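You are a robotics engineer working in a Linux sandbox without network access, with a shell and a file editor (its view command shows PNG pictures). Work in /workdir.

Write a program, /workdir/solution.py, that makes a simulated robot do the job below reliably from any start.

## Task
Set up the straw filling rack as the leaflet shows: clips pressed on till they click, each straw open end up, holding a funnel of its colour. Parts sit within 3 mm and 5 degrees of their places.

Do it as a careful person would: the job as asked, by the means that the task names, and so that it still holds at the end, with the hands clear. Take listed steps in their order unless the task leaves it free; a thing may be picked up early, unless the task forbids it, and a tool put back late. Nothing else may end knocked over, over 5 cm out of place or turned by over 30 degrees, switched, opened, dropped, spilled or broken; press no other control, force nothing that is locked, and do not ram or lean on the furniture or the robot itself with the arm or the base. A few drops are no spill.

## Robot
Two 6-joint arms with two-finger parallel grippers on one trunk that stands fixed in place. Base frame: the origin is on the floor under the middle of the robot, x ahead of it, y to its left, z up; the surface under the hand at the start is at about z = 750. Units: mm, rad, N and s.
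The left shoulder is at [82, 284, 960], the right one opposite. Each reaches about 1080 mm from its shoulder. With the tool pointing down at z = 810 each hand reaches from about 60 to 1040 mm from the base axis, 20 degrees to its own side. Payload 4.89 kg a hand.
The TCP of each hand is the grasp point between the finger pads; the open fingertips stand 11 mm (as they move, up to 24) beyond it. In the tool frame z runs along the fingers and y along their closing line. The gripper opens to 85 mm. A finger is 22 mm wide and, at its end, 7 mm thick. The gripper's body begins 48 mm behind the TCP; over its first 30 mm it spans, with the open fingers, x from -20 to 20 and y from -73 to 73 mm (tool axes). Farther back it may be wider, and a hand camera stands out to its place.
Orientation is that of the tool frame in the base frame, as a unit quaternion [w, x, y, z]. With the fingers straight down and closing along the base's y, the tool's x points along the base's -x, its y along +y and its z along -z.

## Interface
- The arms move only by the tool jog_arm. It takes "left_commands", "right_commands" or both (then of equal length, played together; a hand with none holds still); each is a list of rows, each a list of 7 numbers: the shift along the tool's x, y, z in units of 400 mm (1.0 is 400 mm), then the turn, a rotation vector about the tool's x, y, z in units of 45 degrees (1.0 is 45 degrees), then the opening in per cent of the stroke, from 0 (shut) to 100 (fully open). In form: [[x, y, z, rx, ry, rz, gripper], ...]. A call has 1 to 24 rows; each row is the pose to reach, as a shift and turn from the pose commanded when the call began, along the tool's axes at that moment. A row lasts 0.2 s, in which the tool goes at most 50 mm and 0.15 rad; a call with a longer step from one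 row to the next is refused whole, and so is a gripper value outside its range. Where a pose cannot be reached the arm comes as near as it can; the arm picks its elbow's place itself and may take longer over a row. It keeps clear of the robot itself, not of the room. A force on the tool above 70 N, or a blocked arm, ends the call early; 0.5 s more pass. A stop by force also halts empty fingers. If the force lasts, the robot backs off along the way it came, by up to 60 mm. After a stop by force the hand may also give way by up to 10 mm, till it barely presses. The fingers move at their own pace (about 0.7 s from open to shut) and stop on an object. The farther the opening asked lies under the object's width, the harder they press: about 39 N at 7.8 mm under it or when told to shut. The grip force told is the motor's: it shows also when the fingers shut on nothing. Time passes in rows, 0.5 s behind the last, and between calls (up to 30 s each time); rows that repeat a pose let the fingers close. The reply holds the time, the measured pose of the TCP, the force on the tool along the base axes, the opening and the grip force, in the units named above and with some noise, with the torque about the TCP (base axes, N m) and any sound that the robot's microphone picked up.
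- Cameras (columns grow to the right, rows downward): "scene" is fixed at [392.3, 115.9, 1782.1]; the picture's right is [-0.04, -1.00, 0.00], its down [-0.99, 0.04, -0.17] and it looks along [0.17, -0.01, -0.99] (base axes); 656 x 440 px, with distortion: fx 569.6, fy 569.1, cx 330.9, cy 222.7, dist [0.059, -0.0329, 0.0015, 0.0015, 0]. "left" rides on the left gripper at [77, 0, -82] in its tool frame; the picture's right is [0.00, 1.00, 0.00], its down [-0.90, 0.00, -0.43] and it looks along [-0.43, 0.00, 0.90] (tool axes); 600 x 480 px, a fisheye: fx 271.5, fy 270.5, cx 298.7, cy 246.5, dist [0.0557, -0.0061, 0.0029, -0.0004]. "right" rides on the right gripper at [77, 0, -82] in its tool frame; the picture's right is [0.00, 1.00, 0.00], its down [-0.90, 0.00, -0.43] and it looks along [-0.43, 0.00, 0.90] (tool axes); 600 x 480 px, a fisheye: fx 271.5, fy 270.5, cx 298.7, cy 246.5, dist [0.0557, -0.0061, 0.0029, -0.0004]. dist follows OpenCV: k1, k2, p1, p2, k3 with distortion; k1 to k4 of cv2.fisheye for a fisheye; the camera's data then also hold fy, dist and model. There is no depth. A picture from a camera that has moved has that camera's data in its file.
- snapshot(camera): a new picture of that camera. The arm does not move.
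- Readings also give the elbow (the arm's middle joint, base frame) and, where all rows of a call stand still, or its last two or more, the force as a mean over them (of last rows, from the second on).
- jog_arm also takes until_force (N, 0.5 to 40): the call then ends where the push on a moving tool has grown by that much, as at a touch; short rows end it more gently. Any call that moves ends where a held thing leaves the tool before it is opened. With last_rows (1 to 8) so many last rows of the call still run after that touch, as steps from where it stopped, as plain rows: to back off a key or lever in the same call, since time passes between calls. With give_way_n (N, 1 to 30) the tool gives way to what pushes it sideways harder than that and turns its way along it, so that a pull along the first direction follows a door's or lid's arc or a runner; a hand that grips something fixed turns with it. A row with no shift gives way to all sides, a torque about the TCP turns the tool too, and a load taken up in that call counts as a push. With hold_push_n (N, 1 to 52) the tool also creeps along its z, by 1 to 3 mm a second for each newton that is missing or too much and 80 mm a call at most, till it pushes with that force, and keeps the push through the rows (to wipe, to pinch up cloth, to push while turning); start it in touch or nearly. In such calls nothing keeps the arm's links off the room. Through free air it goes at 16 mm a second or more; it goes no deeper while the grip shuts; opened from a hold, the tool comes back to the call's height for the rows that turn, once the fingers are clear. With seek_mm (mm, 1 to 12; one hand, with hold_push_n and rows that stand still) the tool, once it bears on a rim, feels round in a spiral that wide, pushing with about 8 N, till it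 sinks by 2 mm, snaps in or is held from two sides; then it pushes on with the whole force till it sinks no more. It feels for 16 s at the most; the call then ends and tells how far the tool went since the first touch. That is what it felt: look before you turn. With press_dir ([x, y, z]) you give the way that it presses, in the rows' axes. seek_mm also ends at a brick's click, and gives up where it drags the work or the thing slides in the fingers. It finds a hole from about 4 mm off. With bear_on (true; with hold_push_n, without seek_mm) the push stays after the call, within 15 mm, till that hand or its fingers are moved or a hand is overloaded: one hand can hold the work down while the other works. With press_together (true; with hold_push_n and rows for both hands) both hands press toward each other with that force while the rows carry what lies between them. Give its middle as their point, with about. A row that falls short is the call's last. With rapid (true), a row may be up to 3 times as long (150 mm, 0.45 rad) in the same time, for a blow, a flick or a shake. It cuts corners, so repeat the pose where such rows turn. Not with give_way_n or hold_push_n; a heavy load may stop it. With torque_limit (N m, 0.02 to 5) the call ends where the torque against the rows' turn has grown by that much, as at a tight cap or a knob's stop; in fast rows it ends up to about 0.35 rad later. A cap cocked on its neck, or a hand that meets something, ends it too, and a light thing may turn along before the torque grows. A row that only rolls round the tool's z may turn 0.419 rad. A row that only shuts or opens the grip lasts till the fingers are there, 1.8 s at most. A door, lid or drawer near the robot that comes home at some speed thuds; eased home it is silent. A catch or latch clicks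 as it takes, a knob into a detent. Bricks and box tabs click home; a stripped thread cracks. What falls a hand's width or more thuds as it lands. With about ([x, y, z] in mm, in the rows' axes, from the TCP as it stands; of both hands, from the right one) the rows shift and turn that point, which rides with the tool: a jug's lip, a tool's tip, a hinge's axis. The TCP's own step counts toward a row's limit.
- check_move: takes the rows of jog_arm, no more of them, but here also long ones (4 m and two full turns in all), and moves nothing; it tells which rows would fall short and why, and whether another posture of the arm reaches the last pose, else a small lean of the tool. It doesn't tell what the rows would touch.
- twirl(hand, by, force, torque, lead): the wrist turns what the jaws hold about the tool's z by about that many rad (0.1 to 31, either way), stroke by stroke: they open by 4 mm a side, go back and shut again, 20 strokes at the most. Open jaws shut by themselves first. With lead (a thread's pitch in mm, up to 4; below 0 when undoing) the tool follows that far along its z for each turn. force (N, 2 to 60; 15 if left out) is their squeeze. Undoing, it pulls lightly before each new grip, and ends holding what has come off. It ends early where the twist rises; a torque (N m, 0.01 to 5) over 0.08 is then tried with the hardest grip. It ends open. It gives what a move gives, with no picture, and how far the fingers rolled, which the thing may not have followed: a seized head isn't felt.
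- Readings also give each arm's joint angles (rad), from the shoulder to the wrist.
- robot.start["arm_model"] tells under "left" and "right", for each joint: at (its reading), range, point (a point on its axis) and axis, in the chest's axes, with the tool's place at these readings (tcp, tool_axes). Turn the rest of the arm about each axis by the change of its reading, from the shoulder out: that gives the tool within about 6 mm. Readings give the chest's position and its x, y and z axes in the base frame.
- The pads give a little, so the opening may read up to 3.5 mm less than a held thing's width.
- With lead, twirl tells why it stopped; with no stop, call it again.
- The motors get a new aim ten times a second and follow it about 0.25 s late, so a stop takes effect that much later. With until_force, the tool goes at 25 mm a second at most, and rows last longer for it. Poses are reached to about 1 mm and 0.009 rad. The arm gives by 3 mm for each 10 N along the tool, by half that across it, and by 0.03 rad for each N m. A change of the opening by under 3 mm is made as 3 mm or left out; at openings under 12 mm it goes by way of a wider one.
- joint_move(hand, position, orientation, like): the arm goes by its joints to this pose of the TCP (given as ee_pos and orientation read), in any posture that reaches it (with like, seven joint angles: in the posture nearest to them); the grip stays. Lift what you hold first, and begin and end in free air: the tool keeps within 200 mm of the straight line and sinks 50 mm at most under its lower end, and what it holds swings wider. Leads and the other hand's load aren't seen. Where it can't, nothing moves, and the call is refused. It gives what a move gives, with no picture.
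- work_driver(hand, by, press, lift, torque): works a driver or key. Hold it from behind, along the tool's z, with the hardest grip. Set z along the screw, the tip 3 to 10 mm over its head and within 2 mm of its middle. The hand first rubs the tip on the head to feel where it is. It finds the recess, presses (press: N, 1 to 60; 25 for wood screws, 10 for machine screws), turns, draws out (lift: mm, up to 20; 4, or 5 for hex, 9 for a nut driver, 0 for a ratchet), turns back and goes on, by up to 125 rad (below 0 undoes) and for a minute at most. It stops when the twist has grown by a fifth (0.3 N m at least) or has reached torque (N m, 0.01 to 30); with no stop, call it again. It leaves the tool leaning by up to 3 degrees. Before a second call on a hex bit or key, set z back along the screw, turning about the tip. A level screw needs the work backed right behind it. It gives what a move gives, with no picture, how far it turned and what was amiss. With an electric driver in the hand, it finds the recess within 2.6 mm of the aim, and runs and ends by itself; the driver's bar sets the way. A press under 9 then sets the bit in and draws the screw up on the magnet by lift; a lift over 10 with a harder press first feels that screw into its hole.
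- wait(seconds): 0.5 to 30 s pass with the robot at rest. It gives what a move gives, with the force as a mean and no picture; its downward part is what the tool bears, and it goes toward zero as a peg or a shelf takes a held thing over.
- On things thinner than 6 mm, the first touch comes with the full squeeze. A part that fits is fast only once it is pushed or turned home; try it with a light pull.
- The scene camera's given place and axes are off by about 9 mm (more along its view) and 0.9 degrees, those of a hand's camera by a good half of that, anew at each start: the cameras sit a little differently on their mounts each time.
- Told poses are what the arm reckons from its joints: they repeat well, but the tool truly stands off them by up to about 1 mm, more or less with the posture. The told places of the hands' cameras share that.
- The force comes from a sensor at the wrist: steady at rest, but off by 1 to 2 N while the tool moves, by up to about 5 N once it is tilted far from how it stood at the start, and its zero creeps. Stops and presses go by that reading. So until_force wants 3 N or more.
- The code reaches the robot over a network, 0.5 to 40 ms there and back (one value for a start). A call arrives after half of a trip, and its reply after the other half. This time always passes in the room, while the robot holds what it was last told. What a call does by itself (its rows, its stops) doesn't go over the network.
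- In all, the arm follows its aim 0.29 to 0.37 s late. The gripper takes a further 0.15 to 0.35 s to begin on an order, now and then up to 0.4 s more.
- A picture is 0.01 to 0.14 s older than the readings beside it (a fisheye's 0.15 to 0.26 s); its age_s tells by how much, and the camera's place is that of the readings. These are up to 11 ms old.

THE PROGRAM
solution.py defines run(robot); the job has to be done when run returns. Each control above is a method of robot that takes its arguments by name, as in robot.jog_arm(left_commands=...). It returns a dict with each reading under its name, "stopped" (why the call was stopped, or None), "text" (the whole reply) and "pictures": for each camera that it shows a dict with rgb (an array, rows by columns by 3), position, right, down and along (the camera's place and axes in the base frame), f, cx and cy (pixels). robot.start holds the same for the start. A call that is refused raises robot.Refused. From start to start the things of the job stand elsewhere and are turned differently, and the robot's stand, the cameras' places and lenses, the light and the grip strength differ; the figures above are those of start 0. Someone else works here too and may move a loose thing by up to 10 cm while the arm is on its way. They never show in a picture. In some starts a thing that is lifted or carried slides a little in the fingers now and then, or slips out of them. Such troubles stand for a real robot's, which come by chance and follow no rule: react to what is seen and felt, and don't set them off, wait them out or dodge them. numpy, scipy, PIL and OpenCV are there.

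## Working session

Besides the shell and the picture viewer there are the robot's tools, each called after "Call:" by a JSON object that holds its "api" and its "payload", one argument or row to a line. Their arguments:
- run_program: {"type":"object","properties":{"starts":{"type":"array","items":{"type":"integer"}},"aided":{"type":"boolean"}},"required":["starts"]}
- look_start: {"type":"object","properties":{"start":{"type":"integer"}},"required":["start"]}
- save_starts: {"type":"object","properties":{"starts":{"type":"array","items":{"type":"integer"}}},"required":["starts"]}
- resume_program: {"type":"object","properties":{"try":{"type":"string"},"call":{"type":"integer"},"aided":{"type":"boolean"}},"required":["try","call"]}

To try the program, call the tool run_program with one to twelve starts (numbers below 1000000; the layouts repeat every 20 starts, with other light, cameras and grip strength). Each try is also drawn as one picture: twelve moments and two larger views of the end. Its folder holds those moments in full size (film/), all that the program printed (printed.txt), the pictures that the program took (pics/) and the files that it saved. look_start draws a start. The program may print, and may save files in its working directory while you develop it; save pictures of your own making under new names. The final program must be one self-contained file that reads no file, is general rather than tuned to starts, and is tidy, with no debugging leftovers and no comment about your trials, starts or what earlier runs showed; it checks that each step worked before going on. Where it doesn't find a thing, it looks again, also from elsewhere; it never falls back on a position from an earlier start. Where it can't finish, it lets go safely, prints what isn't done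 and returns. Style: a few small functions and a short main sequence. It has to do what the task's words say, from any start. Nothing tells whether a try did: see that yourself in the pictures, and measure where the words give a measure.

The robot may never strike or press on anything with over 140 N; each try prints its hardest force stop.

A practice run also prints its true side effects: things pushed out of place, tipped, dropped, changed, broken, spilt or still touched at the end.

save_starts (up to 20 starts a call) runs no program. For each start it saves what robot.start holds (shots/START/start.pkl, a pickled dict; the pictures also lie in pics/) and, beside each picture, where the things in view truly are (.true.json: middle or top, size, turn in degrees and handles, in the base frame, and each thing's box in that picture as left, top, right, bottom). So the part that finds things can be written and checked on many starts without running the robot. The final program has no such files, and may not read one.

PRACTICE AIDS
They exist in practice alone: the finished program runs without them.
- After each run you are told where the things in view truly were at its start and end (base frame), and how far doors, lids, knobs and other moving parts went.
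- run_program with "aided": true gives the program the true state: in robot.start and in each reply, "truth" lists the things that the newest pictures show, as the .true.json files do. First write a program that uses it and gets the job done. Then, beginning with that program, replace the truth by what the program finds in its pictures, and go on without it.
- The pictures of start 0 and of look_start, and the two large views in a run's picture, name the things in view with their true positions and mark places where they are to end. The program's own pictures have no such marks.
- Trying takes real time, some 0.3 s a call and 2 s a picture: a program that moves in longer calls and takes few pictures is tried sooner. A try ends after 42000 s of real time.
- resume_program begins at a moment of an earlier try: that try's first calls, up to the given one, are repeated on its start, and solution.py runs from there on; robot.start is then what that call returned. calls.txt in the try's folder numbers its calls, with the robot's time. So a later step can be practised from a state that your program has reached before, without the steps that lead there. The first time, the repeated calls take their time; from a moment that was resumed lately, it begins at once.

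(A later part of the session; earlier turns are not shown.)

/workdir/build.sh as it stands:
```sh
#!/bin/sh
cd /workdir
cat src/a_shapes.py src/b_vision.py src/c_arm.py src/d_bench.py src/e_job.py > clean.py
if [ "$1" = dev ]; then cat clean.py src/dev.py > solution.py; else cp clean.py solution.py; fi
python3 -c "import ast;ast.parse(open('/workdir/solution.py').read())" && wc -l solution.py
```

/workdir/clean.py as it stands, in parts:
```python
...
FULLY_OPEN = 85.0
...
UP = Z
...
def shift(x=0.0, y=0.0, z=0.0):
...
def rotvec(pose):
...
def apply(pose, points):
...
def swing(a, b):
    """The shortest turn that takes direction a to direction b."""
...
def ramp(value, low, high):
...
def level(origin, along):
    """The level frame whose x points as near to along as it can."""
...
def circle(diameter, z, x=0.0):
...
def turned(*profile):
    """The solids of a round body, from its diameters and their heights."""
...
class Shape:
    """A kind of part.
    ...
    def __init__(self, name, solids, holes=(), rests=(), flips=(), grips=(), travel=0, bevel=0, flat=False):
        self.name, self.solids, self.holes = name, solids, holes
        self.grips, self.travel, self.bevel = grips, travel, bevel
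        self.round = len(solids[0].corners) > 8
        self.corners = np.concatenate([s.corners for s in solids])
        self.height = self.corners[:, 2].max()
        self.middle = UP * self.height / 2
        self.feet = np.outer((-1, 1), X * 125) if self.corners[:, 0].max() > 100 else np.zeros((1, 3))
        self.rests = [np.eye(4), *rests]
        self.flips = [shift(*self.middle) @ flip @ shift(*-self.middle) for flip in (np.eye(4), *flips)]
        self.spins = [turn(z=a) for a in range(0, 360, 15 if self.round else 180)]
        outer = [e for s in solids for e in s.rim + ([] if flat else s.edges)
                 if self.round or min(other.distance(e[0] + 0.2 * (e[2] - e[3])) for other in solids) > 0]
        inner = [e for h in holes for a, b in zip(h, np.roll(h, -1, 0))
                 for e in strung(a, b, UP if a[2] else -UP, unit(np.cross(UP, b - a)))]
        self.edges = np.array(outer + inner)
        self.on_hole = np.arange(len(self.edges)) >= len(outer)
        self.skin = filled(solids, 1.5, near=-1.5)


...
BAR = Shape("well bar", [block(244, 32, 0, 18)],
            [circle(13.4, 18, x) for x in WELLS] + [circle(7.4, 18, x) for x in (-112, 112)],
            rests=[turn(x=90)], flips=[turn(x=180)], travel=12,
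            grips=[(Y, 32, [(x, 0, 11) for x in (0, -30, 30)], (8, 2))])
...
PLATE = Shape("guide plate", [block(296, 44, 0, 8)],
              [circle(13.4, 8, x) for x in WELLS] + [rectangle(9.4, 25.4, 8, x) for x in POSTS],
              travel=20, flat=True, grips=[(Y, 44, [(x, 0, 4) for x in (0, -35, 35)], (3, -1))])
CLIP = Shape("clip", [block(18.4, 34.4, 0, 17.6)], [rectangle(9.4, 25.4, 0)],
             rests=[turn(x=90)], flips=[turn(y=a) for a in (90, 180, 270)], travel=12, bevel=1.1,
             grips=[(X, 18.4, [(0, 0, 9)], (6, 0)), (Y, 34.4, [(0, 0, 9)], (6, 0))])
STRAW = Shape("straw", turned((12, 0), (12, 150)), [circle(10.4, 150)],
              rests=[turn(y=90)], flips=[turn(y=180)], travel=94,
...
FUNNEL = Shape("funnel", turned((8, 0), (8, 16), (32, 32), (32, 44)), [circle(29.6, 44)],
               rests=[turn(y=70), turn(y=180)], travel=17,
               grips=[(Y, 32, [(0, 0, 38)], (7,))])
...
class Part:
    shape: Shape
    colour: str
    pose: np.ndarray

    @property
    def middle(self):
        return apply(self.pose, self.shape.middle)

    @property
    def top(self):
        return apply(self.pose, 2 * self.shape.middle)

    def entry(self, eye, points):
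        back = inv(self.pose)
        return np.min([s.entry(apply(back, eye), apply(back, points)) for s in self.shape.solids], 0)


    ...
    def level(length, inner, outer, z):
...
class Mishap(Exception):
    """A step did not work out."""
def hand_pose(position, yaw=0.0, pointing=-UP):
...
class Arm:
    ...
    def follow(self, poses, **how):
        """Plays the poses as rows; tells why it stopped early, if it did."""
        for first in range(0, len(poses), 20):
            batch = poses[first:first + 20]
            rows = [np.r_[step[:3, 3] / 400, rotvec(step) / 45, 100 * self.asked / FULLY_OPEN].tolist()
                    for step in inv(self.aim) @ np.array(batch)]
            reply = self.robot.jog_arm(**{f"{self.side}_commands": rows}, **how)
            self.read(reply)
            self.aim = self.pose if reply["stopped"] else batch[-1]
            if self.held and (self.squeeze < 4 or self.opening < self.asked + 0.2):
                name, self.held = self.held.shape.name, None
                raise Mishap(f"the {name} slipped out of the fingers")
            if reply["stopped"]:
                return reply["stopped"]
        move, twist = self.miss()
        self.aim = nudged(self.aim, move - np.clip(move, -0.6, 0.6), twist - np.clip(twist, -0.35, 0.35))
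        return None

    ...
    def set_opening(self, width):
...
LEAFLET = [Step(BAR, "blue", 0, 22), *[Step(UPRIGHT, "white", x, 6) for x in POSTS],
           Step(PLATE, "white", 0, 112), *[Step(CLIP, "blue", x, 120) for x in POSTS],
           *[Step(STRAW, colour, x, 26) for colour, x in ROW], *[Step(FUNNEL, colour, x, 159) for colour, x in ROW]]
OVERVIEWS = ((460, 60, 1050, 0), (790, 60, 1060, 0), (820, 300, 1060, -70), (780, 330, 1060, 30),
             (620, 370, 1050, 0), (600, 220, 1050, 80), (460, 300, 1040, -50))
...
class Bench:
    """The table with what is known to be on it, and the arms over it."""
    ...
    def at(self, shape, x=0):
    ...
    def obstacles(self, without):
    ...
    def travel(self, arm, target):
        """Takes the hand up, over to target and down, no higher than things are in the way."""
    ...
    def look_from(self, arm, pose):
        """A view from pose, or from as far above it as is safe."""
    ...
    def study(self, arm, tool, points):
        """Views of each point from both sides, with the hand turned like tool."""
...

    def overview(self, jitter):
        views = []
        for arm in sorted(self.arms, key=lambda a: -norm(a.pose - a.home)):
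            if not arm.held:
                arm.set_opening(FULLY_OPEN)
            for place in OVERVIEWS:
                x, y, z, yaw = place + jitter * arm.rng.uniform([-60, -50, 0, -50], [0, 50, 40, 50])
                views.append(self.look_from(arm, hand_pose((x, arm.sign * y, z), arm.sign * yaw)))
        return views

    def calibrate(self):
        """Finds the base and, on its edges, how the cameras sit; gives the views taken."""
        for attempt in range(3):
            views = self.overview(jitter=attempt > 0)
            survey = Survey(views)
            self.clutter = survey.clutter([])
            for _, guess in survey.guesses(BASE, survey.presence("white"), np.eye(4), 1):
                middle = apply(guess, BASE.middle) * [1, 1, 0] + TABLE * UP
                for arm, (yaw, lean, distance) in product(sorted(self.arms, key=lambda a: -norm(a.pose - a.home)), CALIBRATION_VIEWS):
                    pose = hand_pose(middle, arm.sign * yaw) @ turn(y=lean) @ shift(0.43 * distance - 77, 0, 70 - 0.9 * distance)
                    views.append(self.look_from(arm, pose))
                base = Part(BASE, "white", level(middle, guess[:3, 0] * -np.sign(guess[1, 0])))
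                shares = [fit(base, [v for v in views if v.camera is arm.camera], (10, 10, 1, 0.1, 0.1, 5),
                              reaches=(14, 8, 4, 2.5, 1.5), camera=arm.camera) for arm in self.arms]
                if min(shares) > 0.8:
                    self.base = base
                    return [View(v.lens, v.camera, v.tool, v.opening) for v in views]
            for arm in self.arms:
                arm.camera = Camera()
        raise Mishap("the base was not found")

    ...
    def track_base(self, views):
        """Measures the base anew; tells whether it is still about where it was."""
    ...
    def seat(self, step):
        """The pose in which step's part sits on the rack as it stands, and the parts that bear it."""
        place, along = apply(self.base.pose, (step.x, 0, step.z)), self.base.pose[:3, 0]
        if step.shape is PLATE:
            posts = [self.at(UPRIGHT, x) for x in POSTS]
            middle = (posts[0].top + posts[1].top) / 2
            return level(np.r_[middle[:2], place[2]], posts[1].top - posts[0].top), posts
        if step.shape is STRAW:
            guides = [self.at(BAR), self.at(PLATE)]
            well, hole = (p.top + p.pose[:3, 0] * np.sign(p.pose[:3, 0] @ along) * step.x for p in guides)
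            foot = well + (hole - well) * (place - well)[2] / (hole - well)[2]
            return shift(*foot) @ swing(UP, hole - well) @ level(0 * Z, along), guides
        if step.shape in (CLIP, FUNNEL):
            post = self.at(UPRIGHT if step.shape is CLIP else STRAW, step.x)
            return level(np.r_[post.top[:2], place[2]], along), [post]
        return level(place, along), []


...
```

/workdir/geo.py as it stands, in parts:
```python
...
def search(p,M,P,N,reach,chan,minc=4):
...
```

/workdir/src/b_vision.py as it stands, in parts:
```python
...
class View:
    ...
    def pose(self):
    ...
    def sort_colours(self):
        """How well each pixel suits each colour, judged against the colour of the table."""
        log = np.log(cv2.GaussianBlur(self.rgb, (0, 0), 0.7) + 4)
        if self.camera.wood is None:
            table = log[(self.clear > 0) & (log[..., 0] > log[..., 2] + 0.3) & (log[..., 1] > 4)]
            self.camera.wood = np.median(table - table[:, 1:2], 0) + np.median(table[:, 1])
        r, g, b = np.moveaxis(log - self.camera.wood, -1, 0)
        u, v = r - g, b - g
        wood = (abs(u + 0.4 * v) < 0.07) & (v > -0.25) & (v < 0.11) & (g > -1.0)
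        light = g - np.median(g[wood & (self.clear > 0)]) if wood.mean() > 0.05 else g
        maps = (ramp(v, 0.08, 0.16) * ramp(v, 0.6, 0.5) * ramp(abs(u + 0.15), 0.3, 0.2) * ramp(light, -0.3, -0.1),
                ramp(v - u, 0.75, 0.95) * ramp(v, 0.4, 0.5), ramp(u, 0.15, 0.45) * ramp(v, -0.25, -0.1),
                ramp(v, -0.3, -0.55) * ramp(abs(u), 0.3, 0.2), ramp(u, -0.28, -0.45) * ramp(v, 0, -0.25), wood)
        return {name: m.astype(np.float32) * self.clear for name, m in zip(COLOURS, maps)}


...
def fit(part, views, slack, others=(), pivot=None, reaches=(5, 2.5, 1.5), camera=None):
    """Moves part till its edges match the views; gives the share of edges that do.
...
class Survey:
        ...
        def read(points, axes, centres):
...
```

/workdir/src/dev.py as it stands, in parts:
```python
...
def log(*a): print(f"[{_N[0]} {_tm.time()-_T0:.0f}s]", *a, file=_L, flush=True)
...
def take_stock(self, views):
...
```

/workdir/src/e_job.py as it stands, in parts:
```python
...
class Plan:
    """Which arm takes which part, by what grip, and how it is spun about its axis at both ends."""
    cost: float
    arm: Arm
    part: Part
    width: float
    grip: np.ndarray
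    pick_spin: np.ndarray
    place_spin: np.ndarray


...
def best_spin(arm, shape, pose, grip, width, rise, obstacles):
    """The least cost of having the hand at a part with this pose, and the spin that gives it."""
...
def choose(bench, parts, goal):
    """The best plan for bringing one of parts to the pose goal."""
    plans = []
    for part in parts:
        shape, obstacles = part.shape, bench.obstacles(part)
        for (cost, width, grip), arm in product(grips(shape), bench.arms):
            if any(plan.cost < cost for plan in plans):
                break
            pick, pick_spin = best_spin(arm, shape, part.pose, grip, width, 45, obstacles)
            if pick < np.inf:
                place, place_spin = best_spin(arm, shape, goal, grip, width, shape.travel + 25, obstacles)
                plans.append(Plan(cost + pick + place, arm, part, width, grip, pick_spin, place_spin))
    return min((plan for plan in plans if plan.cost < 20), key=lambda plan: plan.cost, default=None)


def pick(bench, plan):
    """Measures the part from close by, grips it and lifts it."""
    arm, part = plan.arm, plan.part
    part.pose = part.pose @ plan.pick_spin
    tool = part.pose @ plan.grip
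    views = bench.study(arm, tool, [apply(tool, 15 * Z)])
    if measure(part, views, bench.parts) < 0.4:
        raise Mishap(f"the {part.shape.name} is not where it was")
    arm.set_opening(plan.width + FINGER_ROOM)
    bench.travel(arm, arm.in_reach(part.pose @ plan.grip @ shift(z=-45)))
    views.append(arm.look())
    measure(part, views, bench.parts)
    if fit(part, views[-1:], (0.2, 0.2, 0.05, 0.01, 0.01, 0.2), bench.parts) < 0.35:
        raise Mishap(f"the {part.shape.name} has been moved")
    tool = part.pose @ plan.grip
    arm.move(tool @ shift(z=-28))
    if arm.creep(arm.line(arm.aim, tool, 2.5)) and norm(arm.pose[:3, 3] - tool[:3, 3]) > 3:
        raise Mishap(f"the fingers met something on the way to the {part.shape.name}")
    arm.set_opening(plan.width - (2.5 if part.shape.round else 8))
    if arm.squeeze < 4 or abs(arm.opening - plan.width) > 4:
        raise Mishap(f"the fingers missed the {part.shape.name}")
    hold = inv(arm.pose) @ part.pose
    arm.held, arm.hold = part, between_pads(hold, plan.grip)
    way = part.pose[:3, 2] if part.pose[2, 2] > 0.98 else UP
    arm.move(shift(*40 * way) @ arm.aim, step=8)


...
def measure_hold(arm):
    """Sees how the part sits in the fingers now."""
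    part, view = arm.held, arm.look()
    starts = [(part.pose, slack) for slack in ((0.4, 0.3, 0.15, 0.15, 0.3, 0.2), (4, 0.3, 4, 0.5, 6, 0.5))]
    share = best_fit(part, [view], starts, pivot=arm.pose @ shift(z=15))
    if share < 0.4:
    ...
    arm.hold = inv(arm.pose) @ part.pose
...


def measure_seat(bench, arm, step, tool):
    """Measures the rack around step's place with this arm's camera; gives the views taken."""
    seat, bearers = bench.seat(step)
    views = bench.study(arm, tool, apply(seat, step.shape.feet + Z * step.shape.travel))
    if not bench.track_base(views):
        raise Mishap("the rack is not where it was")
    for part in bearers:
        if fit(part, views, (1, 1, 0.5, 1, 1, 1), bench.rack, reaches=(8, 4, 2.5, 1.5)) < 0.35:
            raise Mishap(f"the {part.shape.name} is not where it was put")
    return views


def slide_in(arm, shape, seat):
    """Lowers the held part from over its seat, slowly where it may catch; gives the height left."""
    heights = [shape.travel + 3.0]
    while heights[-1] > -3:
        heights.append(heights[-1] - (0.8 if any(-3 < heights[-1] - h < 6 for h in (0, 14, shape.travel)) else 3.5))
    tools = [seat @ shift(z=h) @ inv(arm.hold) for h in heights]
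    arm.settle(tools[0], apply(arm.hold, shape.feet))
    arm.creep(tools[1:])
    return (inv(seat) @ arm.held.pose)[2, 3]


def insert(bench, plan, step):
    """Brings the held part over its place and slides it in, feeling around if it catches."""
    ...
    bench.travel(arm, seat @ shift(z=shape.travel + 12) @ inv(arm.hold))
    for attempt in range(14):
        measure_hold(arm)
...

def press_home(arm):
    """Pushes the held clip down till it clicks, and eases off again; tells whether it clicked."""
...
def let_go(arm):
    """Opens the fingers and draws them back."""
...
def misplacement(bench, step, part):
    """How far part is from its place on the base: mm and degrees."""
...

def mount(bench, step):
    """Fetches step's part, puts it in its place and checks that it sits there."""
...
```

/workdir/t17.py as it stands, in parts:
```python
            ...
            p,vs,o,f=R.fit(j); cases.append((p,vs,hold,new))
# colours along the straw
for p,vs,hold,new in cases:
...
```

View /workdir/v/a.png

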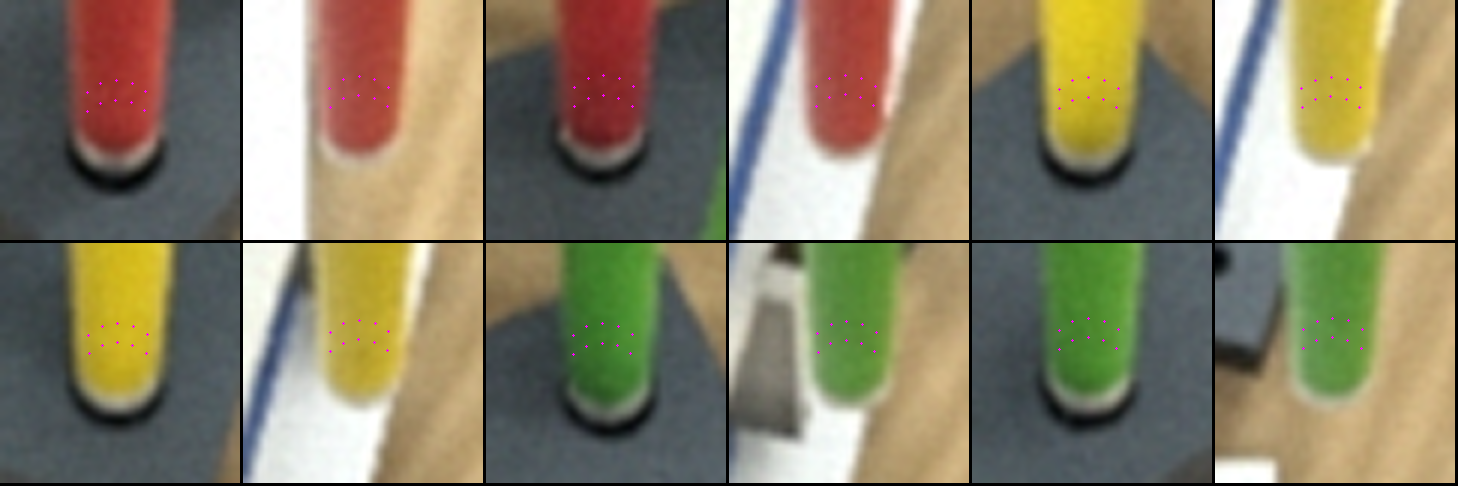

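```bash
cd /workdir && python3 - <<'E'
import re
p='src/b_vision.py'; s=open(p).read()
s=s.replace("ramp(v, -0.3, -0.55) * ramp(abs(u), 0.3, 0.2), ramp(u, -0.28, -0.45) * ramp(v, 0, -0.25), wood)","ramp(v, -0.2, -0.45) * ramp(abs(u), 0.3, 0.2), ramp(u, -0.22, -0.42) * ramp(v, 0.08, -0.17), wood)")
open(p,'w').write(s)
s=open('t17.py').read()
s=s[:s.index('# colours')]+'''
for h in (6,8,10):
  for k in (1,2):
    sh=Shape('straw',turned((12,h),(12,150)),[circle(10.4,150)]); out=[]
    for p,vs,hold,new in cases:
        if new!=k: continue
        v=vs[0]; q=Part(sh,p.colour,v.tool@hold); r=fit(q,vs,(4,.3,4,.5,6,.5),pivot=v.tool@shift(z=15),reaches=(9,5,2.5,1.5)); h_=inv(v.tool)@q.pose
        q.pose=v.tool@hold; r2=fit(q,vs,(0.4, 0.3, 0.15, 0.15, 0.3, 0.2),pivot=v.tool@shift(z=15),reaches=(9,5,2.5,1.5))
        out.append([r,*(h_-hold)[:3,3],rotvec(h_@inv(hold))[1],r2,*(inv(v.tool)@q.pose-hold)[:2,3]])
    print(h,k,np.mean(out,0),np.std(out,0))
    if h==8: print(np.array(out))
'''
open('t17.py','w').write(s)
E
python3 t17.py; python3 lg.py 15 0 'hold_push' | cut -c1-150
```

```text
6 1 [ 0.98 -1.   -0.08 -1.42 -0.77  0.94 -1.03 -0.07] [0.01 0.51 0.29 0.59 0.11 0.02 0.38 0.2 ]
6 2 [ 0.84 -0.12 -0.03 -2.51 -0.93  0.79 -0.66 -0.1 ] [0.13 0.56 0.39 1.3  0.15 0.18 0.09 0.3 ]
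8 1 [ 0.98 -0.37 -0.04 -1.34 -0.5   0.94 -0.54 -0.04] [0.01 0.51 0.3  0.6  0.11 0.02 0.37 0.21]
[[ 0.97 -0.5   0.05 -1.94 -0.46  0.91 -0.83  0.02]
 [ 0.99 -0.37  0.35 -1.84 -0.71  0.96 -0.68  0.2 ]
 [ 0.98 -0.15  0.03 -1.51 -0.4   0.95 -0.39 -0.01]
 [ 0.99 -1.17  0.08 -0.84 -0.42  0.92 -1.06  0.1 ]
 [ 0.97  0.54 -0.62 -1.64 -0.45  0.95  0.09 -0.45]
 [ 0.97 -0.55 -0.14 -0.25 -0.56  0.96 -0.38 -0.11]]
8 2 [ 0.84  0.6   0.05 -2.63 -0.7   0.81 -0.17 -0.06] [0.12 0.59 0.4  1.39 0.16 0.16 0.12 0.3 ]
[[ 0.86  1.58  0.2  -5.03 -0.9   0.91 -0.01  0.03]
 [ 0.91  0.4   0.53 -2.13 -0.73  0.85 -0.19  0.33]
 [ 0.71  0.83  0.14 -2.58 -0.62  0.58 -0.08 -0.12]
 [ 0.65  0.67 -0.04 -3.39 -0.9   0.61 -0.33 -0.23]
 [ 0.94  0.55 -0.75 -2.26 -0.55  0.93 -0.07 -0.59]
 [ 1.   -0.41  0.22 -0.41 -0.51  1.   -0.33  0.2 ]]
10 1 [ 0.97  0.27 -0.   -1.23 -0.21  0.93 -0.09 -0.02] [0.01 0.52 0.3  0.66 0.13 0.03 0.33 0.21]
10 2 [ 0.85  1.24  0.09 -2.43 -0.39  0.83  0.35 -0.03] [0.13 0.51 0.4  1.06 0.14 0.14 0.13 0.29]
== runs/015_start0
[232] L {'hold_push_n': 15} [545.6,258.0,905.7] F [-2.0,-0.6,14.6] w 18.0 34.1
[233] L {'hold_push_n': 25} [545.6,257.8,904.6] F [-2.3,-0.1,24.8] w 18.0 33.7 heard: snap
[265] R {'hold_push_n': 15} [559.0,-4.4,905.1] F [-0.2,0.4,15.5] w 18.0 33.2
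[266] R {'hold_push_n': 25} [558.9,-4.2,904.1] F [-1.3,0.3,24.7] w 18.0 32.8 heard: snap
== runs/015_start1
[216] L {'hold_push_n': 15} [558.6,229.3,905.6] F [-3.2,-1.5,16.1] w 17.9 28.7
[217] L {'hold_push_n': 25} [558.3,229.1,904.7] F [-2.3,-0.6,23.5] w 17.9 27.9 heard: snap
[260] R {'hold_push_n': 15} [630.9,-24.9,905.6] F [-0.9,-0.8,14.9] w 17.9 28.6
[261] R {'hold_push_n': 25} [630.7,-24.8,905.4] F [-1.2,-0.7,24.4] w 17.9 28.3
[262] R {'hold_push_n': 35} [630.5,-24.5,903.4] F [-3.2,-1.2,34.4] w 17.9 29.0 heard: snap
```

```bash
cd /workdir && python3 - <<'E'
def sub(p,*pairs):
    s=open(p).read()
    for a,b in pairs:
        assert s.count(a)==1,(p,a,s.count(a)); s=s.replace(a,b)
    open(p,'w').write(s)
open('sub.py','w').write('''def sub(p,*pairs):
    p='/workdir/src/'+p+'.py'; s=open(p).read()
    for a,b in pairs:
        assert s.count(a)==1,(p,a,s.count(a)); s=s.replace(a,b)
    open(p,'w').write(s)
def between(p,a,b,new):
    p='/workdir/src/'+p+'.py'; s=open(p).read(); assert s.count(a)==1,(a,s.count(a))
    i=s.index(a); j=s.index(b,i+1) if b else len(s); open(p,'w').write(s[:i]+new+s[j:])
''')
from sub import *
sub('a_shapes',('''STRAW = Shape("straw", turned((12, 0), (12, 150)), [circle(10.4, 150)],''','''STRAW = Shape("straw", turned((12, 10), (12, 150)), [circle(10.4, 150)],          # over a white plug'''),
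 ("self.middle = UP * self.height / 2","self.middle = UP * (self.corners[:, 2].min() + self.height) / 2"),
 ("return apply(self.pose, 2 * self.shape.middle)","return apply(self.pose, Z * self.shape.height)"))
sub('c_arm',('''            reply = self.robot.jog_arm(**{f"{self.side}_commands": rows}, **how)
''','''            try:
                reply = self.robot.jog_arm(**{f"{self.side}_commands": rows}, **how)
            except self.robot.Refused as refusal:
                raise Mishap(f"a move of the {self.side} arm was refused: {refusal}") from refusal
'''),
('''                name, self.held = self.held.shape.name, None
                raise Mishap(f"the {name} slipped out of the fingers")
''','''                lost, self.held = self.held, None
                raise Mishap(f"the {lost} slipped out of the fingers")
'''))
sub('a_shapes',('''    pose: np.ndarray

    @property
    def middle''','''    pose: np.ndarray

    def __str__(self):
        return f"{self.colour} {self.shape.name}"

    @property
    def middle'''))
between('d_bench','    def overview(','    def calibrate(','''    def overview(self, jitter):
        views = []
        for arm in sorted(self.arms, key=lambda a: -norm(a.pose - a.home)):
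            if not arm.held and arm.asked < FULLY_OPEN:
                self.travel(arm, arm.home)
                arm.set_opening(FULLY_OPEN)
            for place in OVERVIEWS:
                x, y, z, yaw = place + jitter * arm.rng.uniform([-60, -50, 0, -50], [0, 50, 40, 50])
                views.append(self.look_from(arm, hand_pose((x, arm.sign * y, z), arm.sign * yaw)))
        return views

''')
sub('d_bench',('''            guides = [self.at(BAR), self.at(PLATE)]
            well, hole = (p.top + p.pose[:3, 0] * np.sign(p.pose[:3, 0] @ along) * step.x for p in guides)
            foot = well + (hole - well) * (place - well)[2] / (hole - well)[2]
            return shift(*foot) @ swing(UP, hole - well) @ level(0 * Z, along), guides
''','''            guides = [self.at(BAR), self.at(PLATE)]
            well, hole = (p.top + p.pose[:3, 0] * np.sign(p.pose[:3, 0] @ along) * step.x for p in guides)
            foot = well + (hole - well) * (place - well)[2] / (hole - well)[2]
            return shift(*foot) @ swing(UP, hole - well) @ level(0 * Z, along), guides[1:]
'''))
sub('e_job',('''    """Which arm takes which part, by what grip, and how it is spun about its axis at both ends."""''','''    """Which arm takes which part, by what grip, and from what side of its axis."""'''),
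('''    pick_spin: np.ndarray
    place_spin: np.ndarray
''','''    spin: np.ndarray
'''),
('''            pick, pick_spin = best_spin(arm, shape, part.pose, grip, width, 45, obstacles)
            if pick < np.inf:
                place, place_spin = best_spin(arm, shape, goal, grip, width, shape.travel + 25, obstacles)
                plans.append(Plan(cost + pick + place, arm, part, width, grip, pick_spin, place_spin))
''','''            taking, spin = best_spin(arm, shape, part.pose, grip, width, 45, obstacles)
            if taking < np.inf:
                placing, _ = best_spin(arm, shape, goal, grip, width, shape.travel + 25, obstacles)
                plans.append(Plan(cost + taking + placing, arm, part, width, grip, spin))
'''),
("plan.pick_spin","plan.spin"),
("((0.4, 0.3, 0.15, 0.15, 0.3, 0.2), (4, 0.3, 4, 0.5, 6, 0.5))","((0.4, 0.3, 0.3, 0.15, 0.3, 0.2), (4, 0.3, 4, 0.5, 6, 0.5))"),
)
s=open('src/e_job.py').read().replace("{part.shape.name}","{part}"); open('src/e_job.py','w').write(s)
between('e_job','def measure_seat(','def slide_in(','''def measure_seat(bench, arm, step, tool):
    """Measures the rack around step's place with this arm's camera; gives the views taken."""
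    seat, bearers = bench.seat(step)
    views = bench.study(arm, tool, apply(seat, step.shape.feet + Z * step.shape.travel))
    if not bench.track_base(views):
        raise Mishap("the rack is not where it was")
    for part in bearers:
        measure_mounted(part, views, bench.rack)
    return views


def measure_mounted(part, views, rack):
    """Corrects the pose of a part on the rack if the views show it there; tells whether they do."""
    trial, lean = replace(part), {BAR: 0.1, PLATE: 0.3, FUNNEL: 3}.get(part.shape, 1)
    seen = fit(trial, views, (1, 1, 1, lean, lean, 0.7), [p for p in rack if p is not part], reaches=(8, 4, 2.5, 1.5)) > 0.35
    if seen:
        part.pose = trial.pose
    return seen


''')
between('e_job','def insert(','    for attempt in range(14)','''def insert(bench, arm, step):
    """Brings the held part over its place and slides it in, feeling around if it catches."""
    shape = step.shape
    measure_hold(arm)
    cost, spin = best_spin(arm, shape, bench.seat(step)[0], inv(arm.hold), arm.opening, shape.travel + 15, bench.obstacles(arm.held))
    if cost > 20:
        raise Mishap(f"the {step} cannot be put in as it is held")
    measure_seat(bench, arm, step, bench.seat(step)[0] @ spin @ inv(arm.hold))
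    seat = bench.seat(step)[0] @ spin
    bench.travel(arm, seat @ shift(z=shape.travel + 12) @ inv(arm.hold))
''')
between('e_job','def mount(',None,'''def fetch(bench, step):
    """Picks up a part for step; gives the arm that holds it."""
    parts = [p for p in bench.loose if p.shape is step.shape and p.colour == step.colour]
    plan = choose(bench, parts, bench.seat(step)[0])
    if not plan:
        raise Mishap(f"no {step} is in sight and in reach")
    pick(bench, plan)
    return plan.arm


def mount(bench, step):
    """Fetches step's part, puts it in its place and checks that it sits there."""
    arm = next((arm for arm in bench.arms if arm.held), None) or fetch(bench, step)
    part = arm.held
    insert(bench, arm, step)
    if step.shape is CLIP and not press_home(arm):
        print("no click")
    let_go(arm)
    bench.loose.remove(part)
    bench.mounted[step] = part
    seen = measure_mounted(part, measure_seat(bench, arm, step, arm.aim), bench.rack)
    off, askew = misplacement(bench, step, part)
    if not seen or off > 3 or askew > 5:
        print(f"the {step} does not sit right", seen, off, askew)


def recover(bench):
    """Draws empty hands back and looks at everything anew."""
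    for arm in bench.arms:
        if not arm.held and arm.asked < FULLY_OPEN:
            let_go(arm)
    bench.take_stock(bench.overview(jitter=True))


def run(robot):
    bench = Bench(robot)
    bench.take_stock(bench.calibrate())
    for step in LEAFLET:
        for attempt in range(3):
            try:
                if attempt:
                    recover(bench)
                if step not in bench.mounted:
                    mount(bench, step)
                break
            except Mishap as mishap:
                print(mishap)
        else:
            return
    for arm in bench.arms:
        bench.travel(arm, arm.home)
''')
E
./build.sh dev
```

```text
1183 solution.py
```

Call:
{"api": "run_program", "payload": {
  "starts": [20,22,23,24],
  "aided": true
}}

```text
start 20: the program ran to its end; ended at 1277 s after 690 calls; force stops 0; side effects: none; picture: runs/016_start20/film.png
truly, at the start (base frame, mm): filling rack base middle [550.0, 127.0, 767.0], turned -88.0 degrees; well bar middle [644.0, 106.0, 773.0], turned -87.0 degrees; guide plate middle [735.0, 97.0, 768.0], turned -83.0 degrees; white upright middle [697.0, 368.0, 820.0], turned -127.0 degrees; white upright middle [667.0, 328.0, 820.0], turned -127.0 degrees; red straw middle [539.0, 357.0, 832.0], turned -90.0 degrees; red funnel middle [425.0, 122.0, 772.0], turned -91.0 degrees; red straw middle [494.0, 397.0, 832.0], turned -90.0 degrees; red funnel middle [668.0, -103.0, 772.0], turned -171.0 degrees; yellow straw middle [495.0, 317.0, 832.0], turned -90.0 degrees; yellow funnel middle [831.0, -201.0, 772.0], turned -17.0 degrees; yellow straw middle [538.0, 397.0, 832.0], turned -90.0 degrees; yellow funnel middle [739.0, -105.0, 772.0], turned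 -55.0 degrees; green straw middle [495.0, 357.0, 832.0], turned -90.0 degrees; green funnel middle [711.0, -170.0, 772.0], turned 50.0 degrees; green straw middle [539.0, 317.0, 832.0], turned -90.0 degrees
truly, at the end (base frame, mm): filling rack base middle [550.0, 127.0, 767.0], turned -88.0 degrees; well bar middle [550.0, 127.0, 781.0], turned -88.0 degrees; guide plate middle [550.0, 127.0, 866.0], turned -88.0 degrees; white upright middle [546.0, 259.0, 819.0], turned 92.0 degrees; white upright middle [553.0, -5.0, 819.0], turned 92.0 degrees; red straw middle [547.0, 183.0, 851.0], turned 151.0 degrees; red funnel middle [546.0, 221.0, 930.0], turned -104.0 degrees; red straw middle [546.0, 221.0, 851.0], turned -122.0 degrees; red funnel middle [547.0, 184.0, 930.0], turned 126.0 degrees; yellow straw middle [550.0, 107.0, 851.0], turned -151.0 degrees; yellow funnel middle [551.0, 107.0, 930.0], turned 71.0 degrees; yellow straw middle [549.0, 146.0, 851.0], turned 180.0 degrees; yellow funnel middle [550.0, 146.0, 930.0], turned 18.0 degrees; green straw middle [553.0, 32.0, 851.0], turned 102.0 degrees; green funnel middle [553.0, 32.0, 930.0], turned 137.0 degrees; green straw middle [552.0, 69.0, 851.0], turned -149.0 degrees

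start 22: the program ran to its end; ended at 737 s after 379 calls; force stops 0; side effects: fr clip0 is still touched; picture: runs/016_start22/film.png
truly, at the start (base frame, mm): filling rack base middle [701.0, 96.0, 767.0], turned -91.0 degrees; well bar middle [801.0, 122.0, 773.0], turned -99.0 degrees; guide plate middle [878.0, 110.0, 768.0], turned -99.0 degrees; white upright middle [843.0, 376.0, 820.0], turned -108.0 degrees; white upright middle [828.0, 329.0, 820.0], turned -108.0 degrees; red straw middle [651.0, 359.0, 832.0], turned -72.0 degrees; red funnel middle [794.0, -103.0, 772.0], turned 84.0 degrees; red straw middle [597.0, 383.0, 832.0], turned -72.0 degrees; red funnel middle [591.0, -2.0, 772.0], turned 32.0 degrees; yellow straw middle [622.0, 307.0, 832.0], turned -72.0 degrees; yellow funnel middle [848.0, -174.0, 772.0], turned 47.0 degrees; yellow straw middle [639.0, 397.0, 832.0], turned -72.0 degrees; yellow funnel middle [889.0, -300.0, 772.0], turned 143.0 degrees; green straw middle [609.0, 345.0, 832.0], turned -72.0 degrees; green funnel middle [490.0, -69.0, 772.0], turned 36.0 degrees; green straw middle [664.0, 321.0, 832.0], turned -72.0 degrees
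truly, at the end (base frame, mm): filling rack base middle [701.0, 96.0, 767.0], turned -91.0 degrees; well bar middle [702.0, 96.0, 781.0], turned -91.0 degrees; guide plate middle [701.0, 95.0, 866.0], turned -91.0 degrees; white upright middle [699.0, -36.0, 819.0], turned 89.0 degrees; white upright middle [704.0, 228.0, 819.0], turned -91.0 degrees; red straw middle [651.0, 359.0, 832.0], turned -72.0 degrees; red funnel middle [794.0, -103.0, 772.0], turned 84.0 degrees; red straw middle [597.0, 383.0, 832.0], turned -72.0 degrees; red funnel middle [591.0, -2.0, 772.0], turned 32.0 degrees; yellow straw middle [622.0, 307.0, 832.0], turned -72.0 degrees; yellow funnel middle [848.0, -174.0, 772.0], turned 47.0 degrees; yellow straw middle [639.0, 397.0, 832.0], turned -72.0 degrees; yellow funnel middle [889.0, -300.0, 772.0], turned 143.0 degrees; green straw middle [609.0, 345.0, 832.0], turned -72.0 degrees; green funnel middle [490.0, -69.0, 772.0], turned 36.0 degrees; green straw middle [664.0, 321.0, 832.0], turned -72.0 degrees
the blue clip cannot be put in as it is held
the blue clip slipped out of the fingers
the blue clip does not go into its place

start 23: the program ran to its end; ended at 1301 s after 682 calls; force stops 0; side effects: none; picture: runs/016_start23/film.png
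truly, at the start (base frame, mm): filling rack base middle [616.0, -29.0, 767.0], turned -91.0 degrees; well bar middle [715.0, -17.0, 773.0], turned -88.0 degrees; guide plate middle [793.0, -15.0, 768.0], turned -88.0 degrees; white upright middle [772.0, 275.0, 820.0], turned -115.0 degrees; white upright middle [751.0, 230.0, 820.0], turned -115.0 degrees; red straw middle [624.0, 236.0, 832.0], turned -56.0 degrees; red funnel middle [753.0, -282.0, 772.0], turned 37.0 degrees; red straw middle [566.0, 244.0, 832.0], turned -56.0 degrees; red funnel middle [737.0, -413.0, 772.0], turned -134.0 degrees; yellow straw middle [611.0, 178.0, 832.0], turned -56.0 degrees; yellow funnel middle [773.0, -209.0, 772.0], turned 73.0 degrees; yellow straw middle [602.0, 269.0, 832.0], turned -56.0 degrees; yellow funnel middle [686.0, -312.0, 772.0], turned -157.0 degrees; green straw middle [588.0, 211.0, 832.0], turned -56.0 degrees; green funnel middle [500.0, -251.0, 772.0], turned 138.0 degrees; green straw middle [647.0, 203.0, 832.0], turned -56.0 degrees
truly, at the end (base frame, mm): filling rack base middle [616.0, -29.0, 767.0], turned -91.0 degrees; well bar middle [615.0, -28.0, 781.0], turned -91.0 degrees; guide plate middle [615.0, -28.0, 866.0], turned -91.0 degrees; white upright middle [618.0, 104.0, 819.0], turned 89.0 degrees; white upright middle [614.0, -160.0, 819.0], turned 89.0 degrees; red straw middle [616.0, 28.0, 851.0], turned -165.0 degrees; red funnel middle [618.0, 66.0, 930.0], turned 103.0 degrees; red straw middle [617.0, 66.0, 851.0], turned -82.0 degrees; red funnel middle [616.0, 28.0, 930.0], turned 144.0 degrees; yellow straw middle [615.0, -48.0, 851.0], turned -116.0 degrees; yellow funnel middle [615.0, -48.0, 930.0], turned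 161.0 degrees; yellow straw middle [615.0, -10.0, 851.0], turned -122.0 degrees; yellow funnel middle [616.0, -9.0, 930.0], turned -72.0 degrees; green straw middle [613.0, -123.0, 851.0], turned -90.0 degrees; green funnel middle [614.0, -85.0, 930.0], turned -113.0 degrees; green straw middle [614.0, -86.0, 851.0], turned 166.0 degrees

start 24: the program did not end by itself; ended at 113 s after 54 calls; force stops 0; side effects: none; picture: runs/016_start24/film.png
truly, at the start (base frame, mm): filling rack base middle [549.0, 202.0, 767.0], turned -89.0 degrees; well bar middle [661.0, 181.0, 773.0], turned -90.0 degrees; guide plate middle [739.0, 181.0, 768.0], turned -90.0 degrees; white upright middle [700.0, 436.0, 820.0], turned -66.0 degrees; white upright middle [720.0, 390.0, 820.0], turned -66.0 degrees; red straw middle [501.0, 435.0, 832.0], turned -107.0 degrees; red funnel middle [349.0, 99.0, 772.0], turned -35.0 degrees; red straw middle [471.0, 487.0, 832.0], turned -107.0 degrees; red funnel middle [818.0, -151.0, 772.0], turned 90.0 degrees; yellow straw middle [447.0, 410.0, 832.0], turned -107.0 degrees; yellow funnel middle [673.0, -179.0, 772.0], turned -144.0 degrees; yellow straw middle [513.0, 473.0, 832.0], turned -107.0 degrees; yellow funnel middle [695.0, -17.0, 772.0], turned 19.0 degrees; green straw middle [459.0, 449.0, 832.0], turned -107.0 degrees; green funnel middle [346.0, -26.0, 772.0], turned 43.0 degrees; green straw middle [489.0, 397.0, 832.0], turned -107.0 degrees
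truly, at the end (base frame, mm): filling rack base middle [549.0, 202.0, 767.0], turned -89.0 degrees; well bar middle [661.0, 181.0, 773.0], turned -90.0 degrees; guide plate middle [739.0, 181.0, 768.0], turned -90.0 degrees; white upright middle [700.0, 436.0, 820.0], turned -66.0 degrees; white upright middle [720.0, 390.0, 820.0], turned -66.0 degrees; red straw middle [501.0, 435.0, 832.0], turned -107.0 degrees; red funnel middle [349.0, 99.0, 772.0], turned -35.0 degrees; red straw middle [471.0, 487.0, 832.0], turned -107.0 degrees; red funnel middle [818.0, -151.0, 772.0], turned 90.0 degrees; yellow straw middle [447.0, 410.0, 832.0], turned -107.0 degrees; yellow funnel middle [673.0, -179.0, 772.0], turned -144.0 degrees; yellow straw middle [513.0, 473.0, 832.0], turned -107.0 degrees; yellow funnel middle [695.0, -17.0, 772.0], turned 19.0 degrees; green straw middle [459.0, 449.0, 832.0], turned -107.0 degrees; green funnel middle [346.0, -26.0, 772.0], turned 43.0 degrees; green straw middle [489.0, 397.0, 832.0], turned -107.0 degrees
```

```bash
cd /workdir && ls runs/016_start24 runs/016_start20/film; tail -5 runs/016_start24/printed.txt runs/016_start24/log.txt; tail -2 runs/016_start24/calls.txt | cut -c1-300; free -m; cat /sys/fs/cgroup/memory.max /sys/fs/cgroup/memory.events 2>/dev/null; dmesg 2>/dev/null | tail -3; tail -1 runs/016_start2[023]/log.txt
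```

```text
runs/016_start20/film:
00_0s.png
01_44s.png
02_90s.png
03_164s.png
04_231s.png
05_325s.png
06_407s.png
07_560s.png
08_774s.png
09_959s.png
10_1126s.png
11_1277s.png

runs/016_start24:
calls.txt
film
film.png
log.txt
pics
printed.txt
solution.py
53 113.0 s jog_arm
54 113.0 s snapshot
               total        used        free      shared  buff/cache   available
Mem:            3984         356        3312          13         538        3628
Swap:              0           0           0
tail: option used in invalid context -- 5
tail: option used in invalid context -- 1
```

```bash
cd /workdir && python3 lg.py 16_22 0 'PLAN|PLACED|SLIDE|MISHAP|STOCK blue' | head -50; cat > sm.py <<'E'
# one line per try: hops / worst placement / low shares / mishaps
import sys,glob,re
for d in sorted(glob.glob(f'runs/{int(sys.argv[1]):03d}_start*')):
    out=[];n=0;low=[]
    for l in open(d+'/log.txt'):
        c=l.split()[0][1:]
        if 'SLIDE' in l: n+=1
        m=re.search(r'PLACED \w+ (?:well |guide )?(\w+) \S+ \[ *([\d.]+) +([\d.]+)',l)
        if m: out.append(f"{m[1][0].upper()}{float(m[2]):.1f}/{float(m[3]):.0f}"+(f"x{n}" if n>1 else '')); n=0
        if 'MISHAP' in l: out.append(f"<{c}:{l.split('MISHAP')[1].strip()[:60]}>")
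        m=re.search(r'fit#(\d+) (\w+) \[.*?\] ([\d.]+) \w+ (?:well |guide )?(\w+)',l)
        if m and float(m[3])<float(sys.argv[2] if len(sys.argv)>2 else .45): low.append(f"#{m[1]}{m[2].replace('measure_','')[:5]}-{m[4]}{m[3][1:]}")
    print(d[5:],' '.join(out),'\n   LOW',' '.join(low))
E
python3 sm.py 16
```

```text
[55] STOCK blue well bar [801.12 121.93 773.17] yaw 81.03 tilt 1.00 0.9
[55] STOCK blue clip [976.72 -238.18 760.11] yaw -133.60 tilt 2.34 0.87
[55] STOCK blue clip [882.2 -90.94 760.14] yaw -113.36 tilt 2.69 0.83
[55] PLAN left blue well bar [801.12 121.93 773.17] yaw 81.03 tilt 1.00 cost 3.77 w 32 grip [0. 0. 32.52] lean 0
[85] SLIDE left -0.67
[95] PLACED blue well bar 0 [0.49 0.07] [-0.1 0.24 -0.42]
[95] PLAN left upright [828.15 328.55 820.7 ] yaw 71.99 tilt 0.20 cost 0.63 w 8 grip [0. 0. 120.48] lean 0
[117] SLIDE left 0.15
[123] PLACED upright -132.0 [0.2 0.16] [0.18 0.22 0.01]
[123] PLAN left upright [843.35 375.96 820.84] yaw -107.66 tilt 0.22 cost 1.94 w 60 grip [0. 0. 102.97] lean 0
[149] SLIDE left -0.44
[155] PLACED upright 132.0 [0.33 0.05] [0.08 -0.32 -0.08]
[155] PLAN left guide plate [878.24 109.67 767.9 ] yaw 80.93 tilt 0.68 cost 3.88 w 44 grip [35. 0. 23.06] lean 0
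[182] SLIDE left -1.44
[192] PLACED guide plate 0 [1.08 0.07] [0.97 -0.17 -0.44]
[192] PLAN right blue clip [882.2 -90.94 760.14] yaw -113.36 tilt 2.69 cost 3.90 w 18.4 grip [0. 5.07 32.85] lean -12
[207] MISHAP the blue clip cannot be put in as it is held
[228] MISHAP the blue clip slipped out of the fingers
[262] STOCK blue well bar [701.66 95.79 780.72] yaw -90.88 tilt 0.06 0.82
[262] STOCK blue clip [413.89 -502.45 758.51] yaw 70.07 tilt 0.51 0.85
[262] STOCK blue clip [977.24 -238.1 759.65] yaw -132.33 tilt 2.56 0.84
[262] PLAN right blue clip [413.89 -502.45 758.51] yaw 70.07 tilt 0.51 cost 3.54 w 18.4 grip [0. 5.07 32.85] lean -12
[286] SLIDE left 13.47
[293] SLIDE left 13.62
[300] SLIDE left 13.43
[308] SLIDE left 13.38
[314] SLIDE left 13.46
[321] SLIDE left 13.61
[327] SLIDE left 13.59
[333] SLIDE left 13.63
[339] SLIDE left 13.69
[347] SLIDE left 14.03
[352] SLIDE left 13.47
[364] SLIDE left 13.84
[370] SLIDE left 13.77
[378] SLIDE left 13.69
[379] MISHAP the blue clip does not go into its place
016_start20 B0.5/0 U0.5/0x3 U0.5/0 P0.3/0 C0.9/1 C0.5/0x2 S0.7/0 S1.3/0 S0.7/1 S1.1/0 S1.2/0 S0.7/0 F1.6/0 F1.3/0 F1.6/0 F1.5/0 F1.0/1 F0.9/0 
   LOW #88hold-straw.43 #150mount-straw.39 #160mount-straw.38
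016_start22 B0.5/0 U0.2/0 U0.3/0 P1.1/0 <207:the blue clip cannot be put in as it is held> <228:the blue clip slipped out of the fingers> <379:the blue clip does not go into its place> 
   LOW 
016_start23 B0.3/0 U0.4/0 U0.3/0 P0.6/0 C0.9/0 C0.8/1 S0.9/0 S0.6/0 S0.5/0 S0.6/0 S1.1/0 S1.1/0 F1.2/1 F0.9/0 F0.3/0 F1.3/0 F1.2/1 F1.4/1 
   LOW #147mount-straw.38
016_start24  
   LOW 
```

```bash
cd /workdir && cat runs/016_start24/printed.txt; tail -n 3 runs/016_start24/log.txt | cut -c1-200; for s in 20 22 23; do tail -n 1 runs/016_start$s/log.txt; done; dmesg | grep -i -E 'oom|kill' | tail -n 3; du -sh runs; df -h . | tail -n 1; python3 lg.py 16_22 192-294 | grep -v STOCK | cut -c1-210
```

```text
[54 93s]  fit#0 calibrate [7, 8, 9, 10, 11, 12, 13, 14, 15, 16, 17] 0.99 white base [549.9  202.07 761.27] yaw -88.84 tilt 0.00 d [ 0.24 -6.71  0.27  0.    0.    0.64]
[54 93s]  fit#1 calibrate [0, 1, 2, 3, 4, 5, 6, 18, 19, 20, 21] 1.00 white base [549.66 200.7  760.58] yaw -88.99 tilt 0.04 d [-0.23 -1.37 -0.69 -0.04  0.02 -0.15]
[54 106s]  fit#2 track_base [20, 16, 18, 21, 17, 14, 19] 0.94 white base [549.72 201.1  760.53] yaw -88.92 tilt 0.04 d [ 0.06  0.41 -0.06 -0.    0.    0.06]
[690 1412s] END
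[379 839s] END
[682 1375s] END
1.2G	runs
/dev/vda        252G  2.6G   79G   4% /
[192] fit#35 track_base [62,63,64,65] 0.98 base [701.66 95.79 761.2 ] yaw -90.90 tilt 0.00 d [0.01 -0.09 -0.55 0. 0. -0.03]
[192] fit#36 mounted [62,63,64,65] 0.82 upright [703.85 227.06 818.98] yaw 89.27 tilt 0.26 d [0.06 -0.41 -0.07 -0.45 0.02 -0.02]
[192] fit#37 mounted [62,63,64,65] 0.78 upright [698.95 -36.8 819.06] yaw -91.20 tilt 0.52 d [-0.41 -0.42 0.15 -0.34 0.45 -0.35]
[192] fit#38 mounted [62,63,64,65] 0.87 guide plate [701.47 94.82 865.76] yaw -90.91 tilt 0.07 d [-0.24 -0.06 1. -0.21 0.02 0.06]
[192] PLACED guide plate 0 [1.08 0.07] [0.97 -0.17 -0.44]
[192] PLAN right blue clip [882.2 -90.94 760.14] yaw -113.36 tilt 2.69 cost 3.90 w 18.4 grip [0. 5.07 32.85] lean -12
[199] fit#39 pick [66,67] 0.64 blue clip [883.22 -91.6 758.8 ] yaw 66.27 tilt 0.01 d [1.02 -0.66 -1.34 -2.68 0.24 -0.39]
[202] fit#40 pick [66,67,68] 0.75 blue clip [883.33 -91.54 758.79] yaw 66.23 tilt 0.01 d [0.11 0.06 -0.01 0. 0. -0.04]
[202] fit#41 pick [68] 0.92 blue clip [883.45 -91.51 758.79] yaw 66.24 tilt 0.01 d [0.12 0.03 0.01 -0. 0. 0.01]
[204] R {u4.0} [878.1,-89.4,782.5] F [0.5,-0.8,-0.3] w 30.9 0.0
[207] fit#42 hold [69] 0.92 blue clip [884.66 -92.11 796.77] yaw 66.23 tilt 9.32 d [0.76 0.46 2.24 -0.18 -9.33 0.26]
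[207] MISHAP the blue clip cannot be put in as it is held
[228] R {} [399.6,-354.6,1114.6] F [0.3,-0.3,-0.5] w 10.1 0.0 heard: thud / stopped in row 9 (right hand): the held thing left the tool; the commanded pose is now the measured one
[228] MISHAP the blue clip slipped out of the fingers
[262] fit#43 track_base [78,85,89,87,88,84,86] 0.97 base [701.42 95.71 761.14] yaw -90.85 tilt 0.00 d [-0.24 -0.08 -0.06 -0. -0. 0.05]
[262] PLAN right blue clip [413.89 -502.45 758.51] yaw 70.07 tilt 0.51 cost 3.54 w 18.4 grip [0. 5.07 32.85] lean -12
[267] fit#44 pick [91,92] 0.64 blue clip [413.24 -502.94 759.55] yaw 70.04 tilt 0.00 d [-0.66 -0.48 1.04 -0.37 0.35 -0.03]
[270] fit#45 pick [91,92,93] 0.74 blue clip [413.2 -502.78 759.75] yaw 69.90 tilt 0.01 d [-0.04 0.16 0.2 0. 0. -0.14]
[270] fit#46 pick [93] 0.94 blue clip [413.28 -502.7 759.75] yaw 69.92 tilt 0.01 d [0.08 0.07 0. -0. -0. 0.03]
[272] R {u4.0} [408.7,-500.7,783.5] F [0.7,-0.4,-0.3] w 30.9 0.1
[275] fit#47 hold [94] 0.91 blue clip [413.27 -501.91 800.09] yaw 70.02 tilt 0.06 d [0.36 0.61 -0.01 -0.02 -0.06 0.07]
[280] fit#48 track_base [95,96] 0.97 base [702.08 95.83 760.63] yaw -90.84 tilt 0.00 d [0.66 0.12 -0.51 0. -0. 0.01]
[280] fit#49 mounted [95,96] 0.82 upright [704.25 227.77 818.15] yaw 89.37 tilt 0.04 d [0.13 0.67 -0.26 0.25 -0.06 0.03]
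[282] fit#50 hold [97] 0.96 blue clip [704.23 227.29 903.01] yaw 89.15 tilt 0.26 d [-0.24 -0.24 -0.15 0.01 -0.03 -0.03]
[286] R {u4.0} [699.2,227.3,915.5] F [0.4,-0.9,0.1] w 18.1 40.7 TOUCH6 
[286] SLIDE left 13.47
[288] fit#51 hold [98] 0.96 blue clip [703.83 227.87 898.4 ] yaw 89.27 tilt 0.50 d [0.18 -0.03 0. 0. -0.05 -0.01]
[293] R {u4.0} [699.1,227.1,915.7] F [0.3,-1.0,0.1] w 18.1 40.8 TOUCH7 
[293] SLIDE left 13.62bash: dmesg: command not found
```

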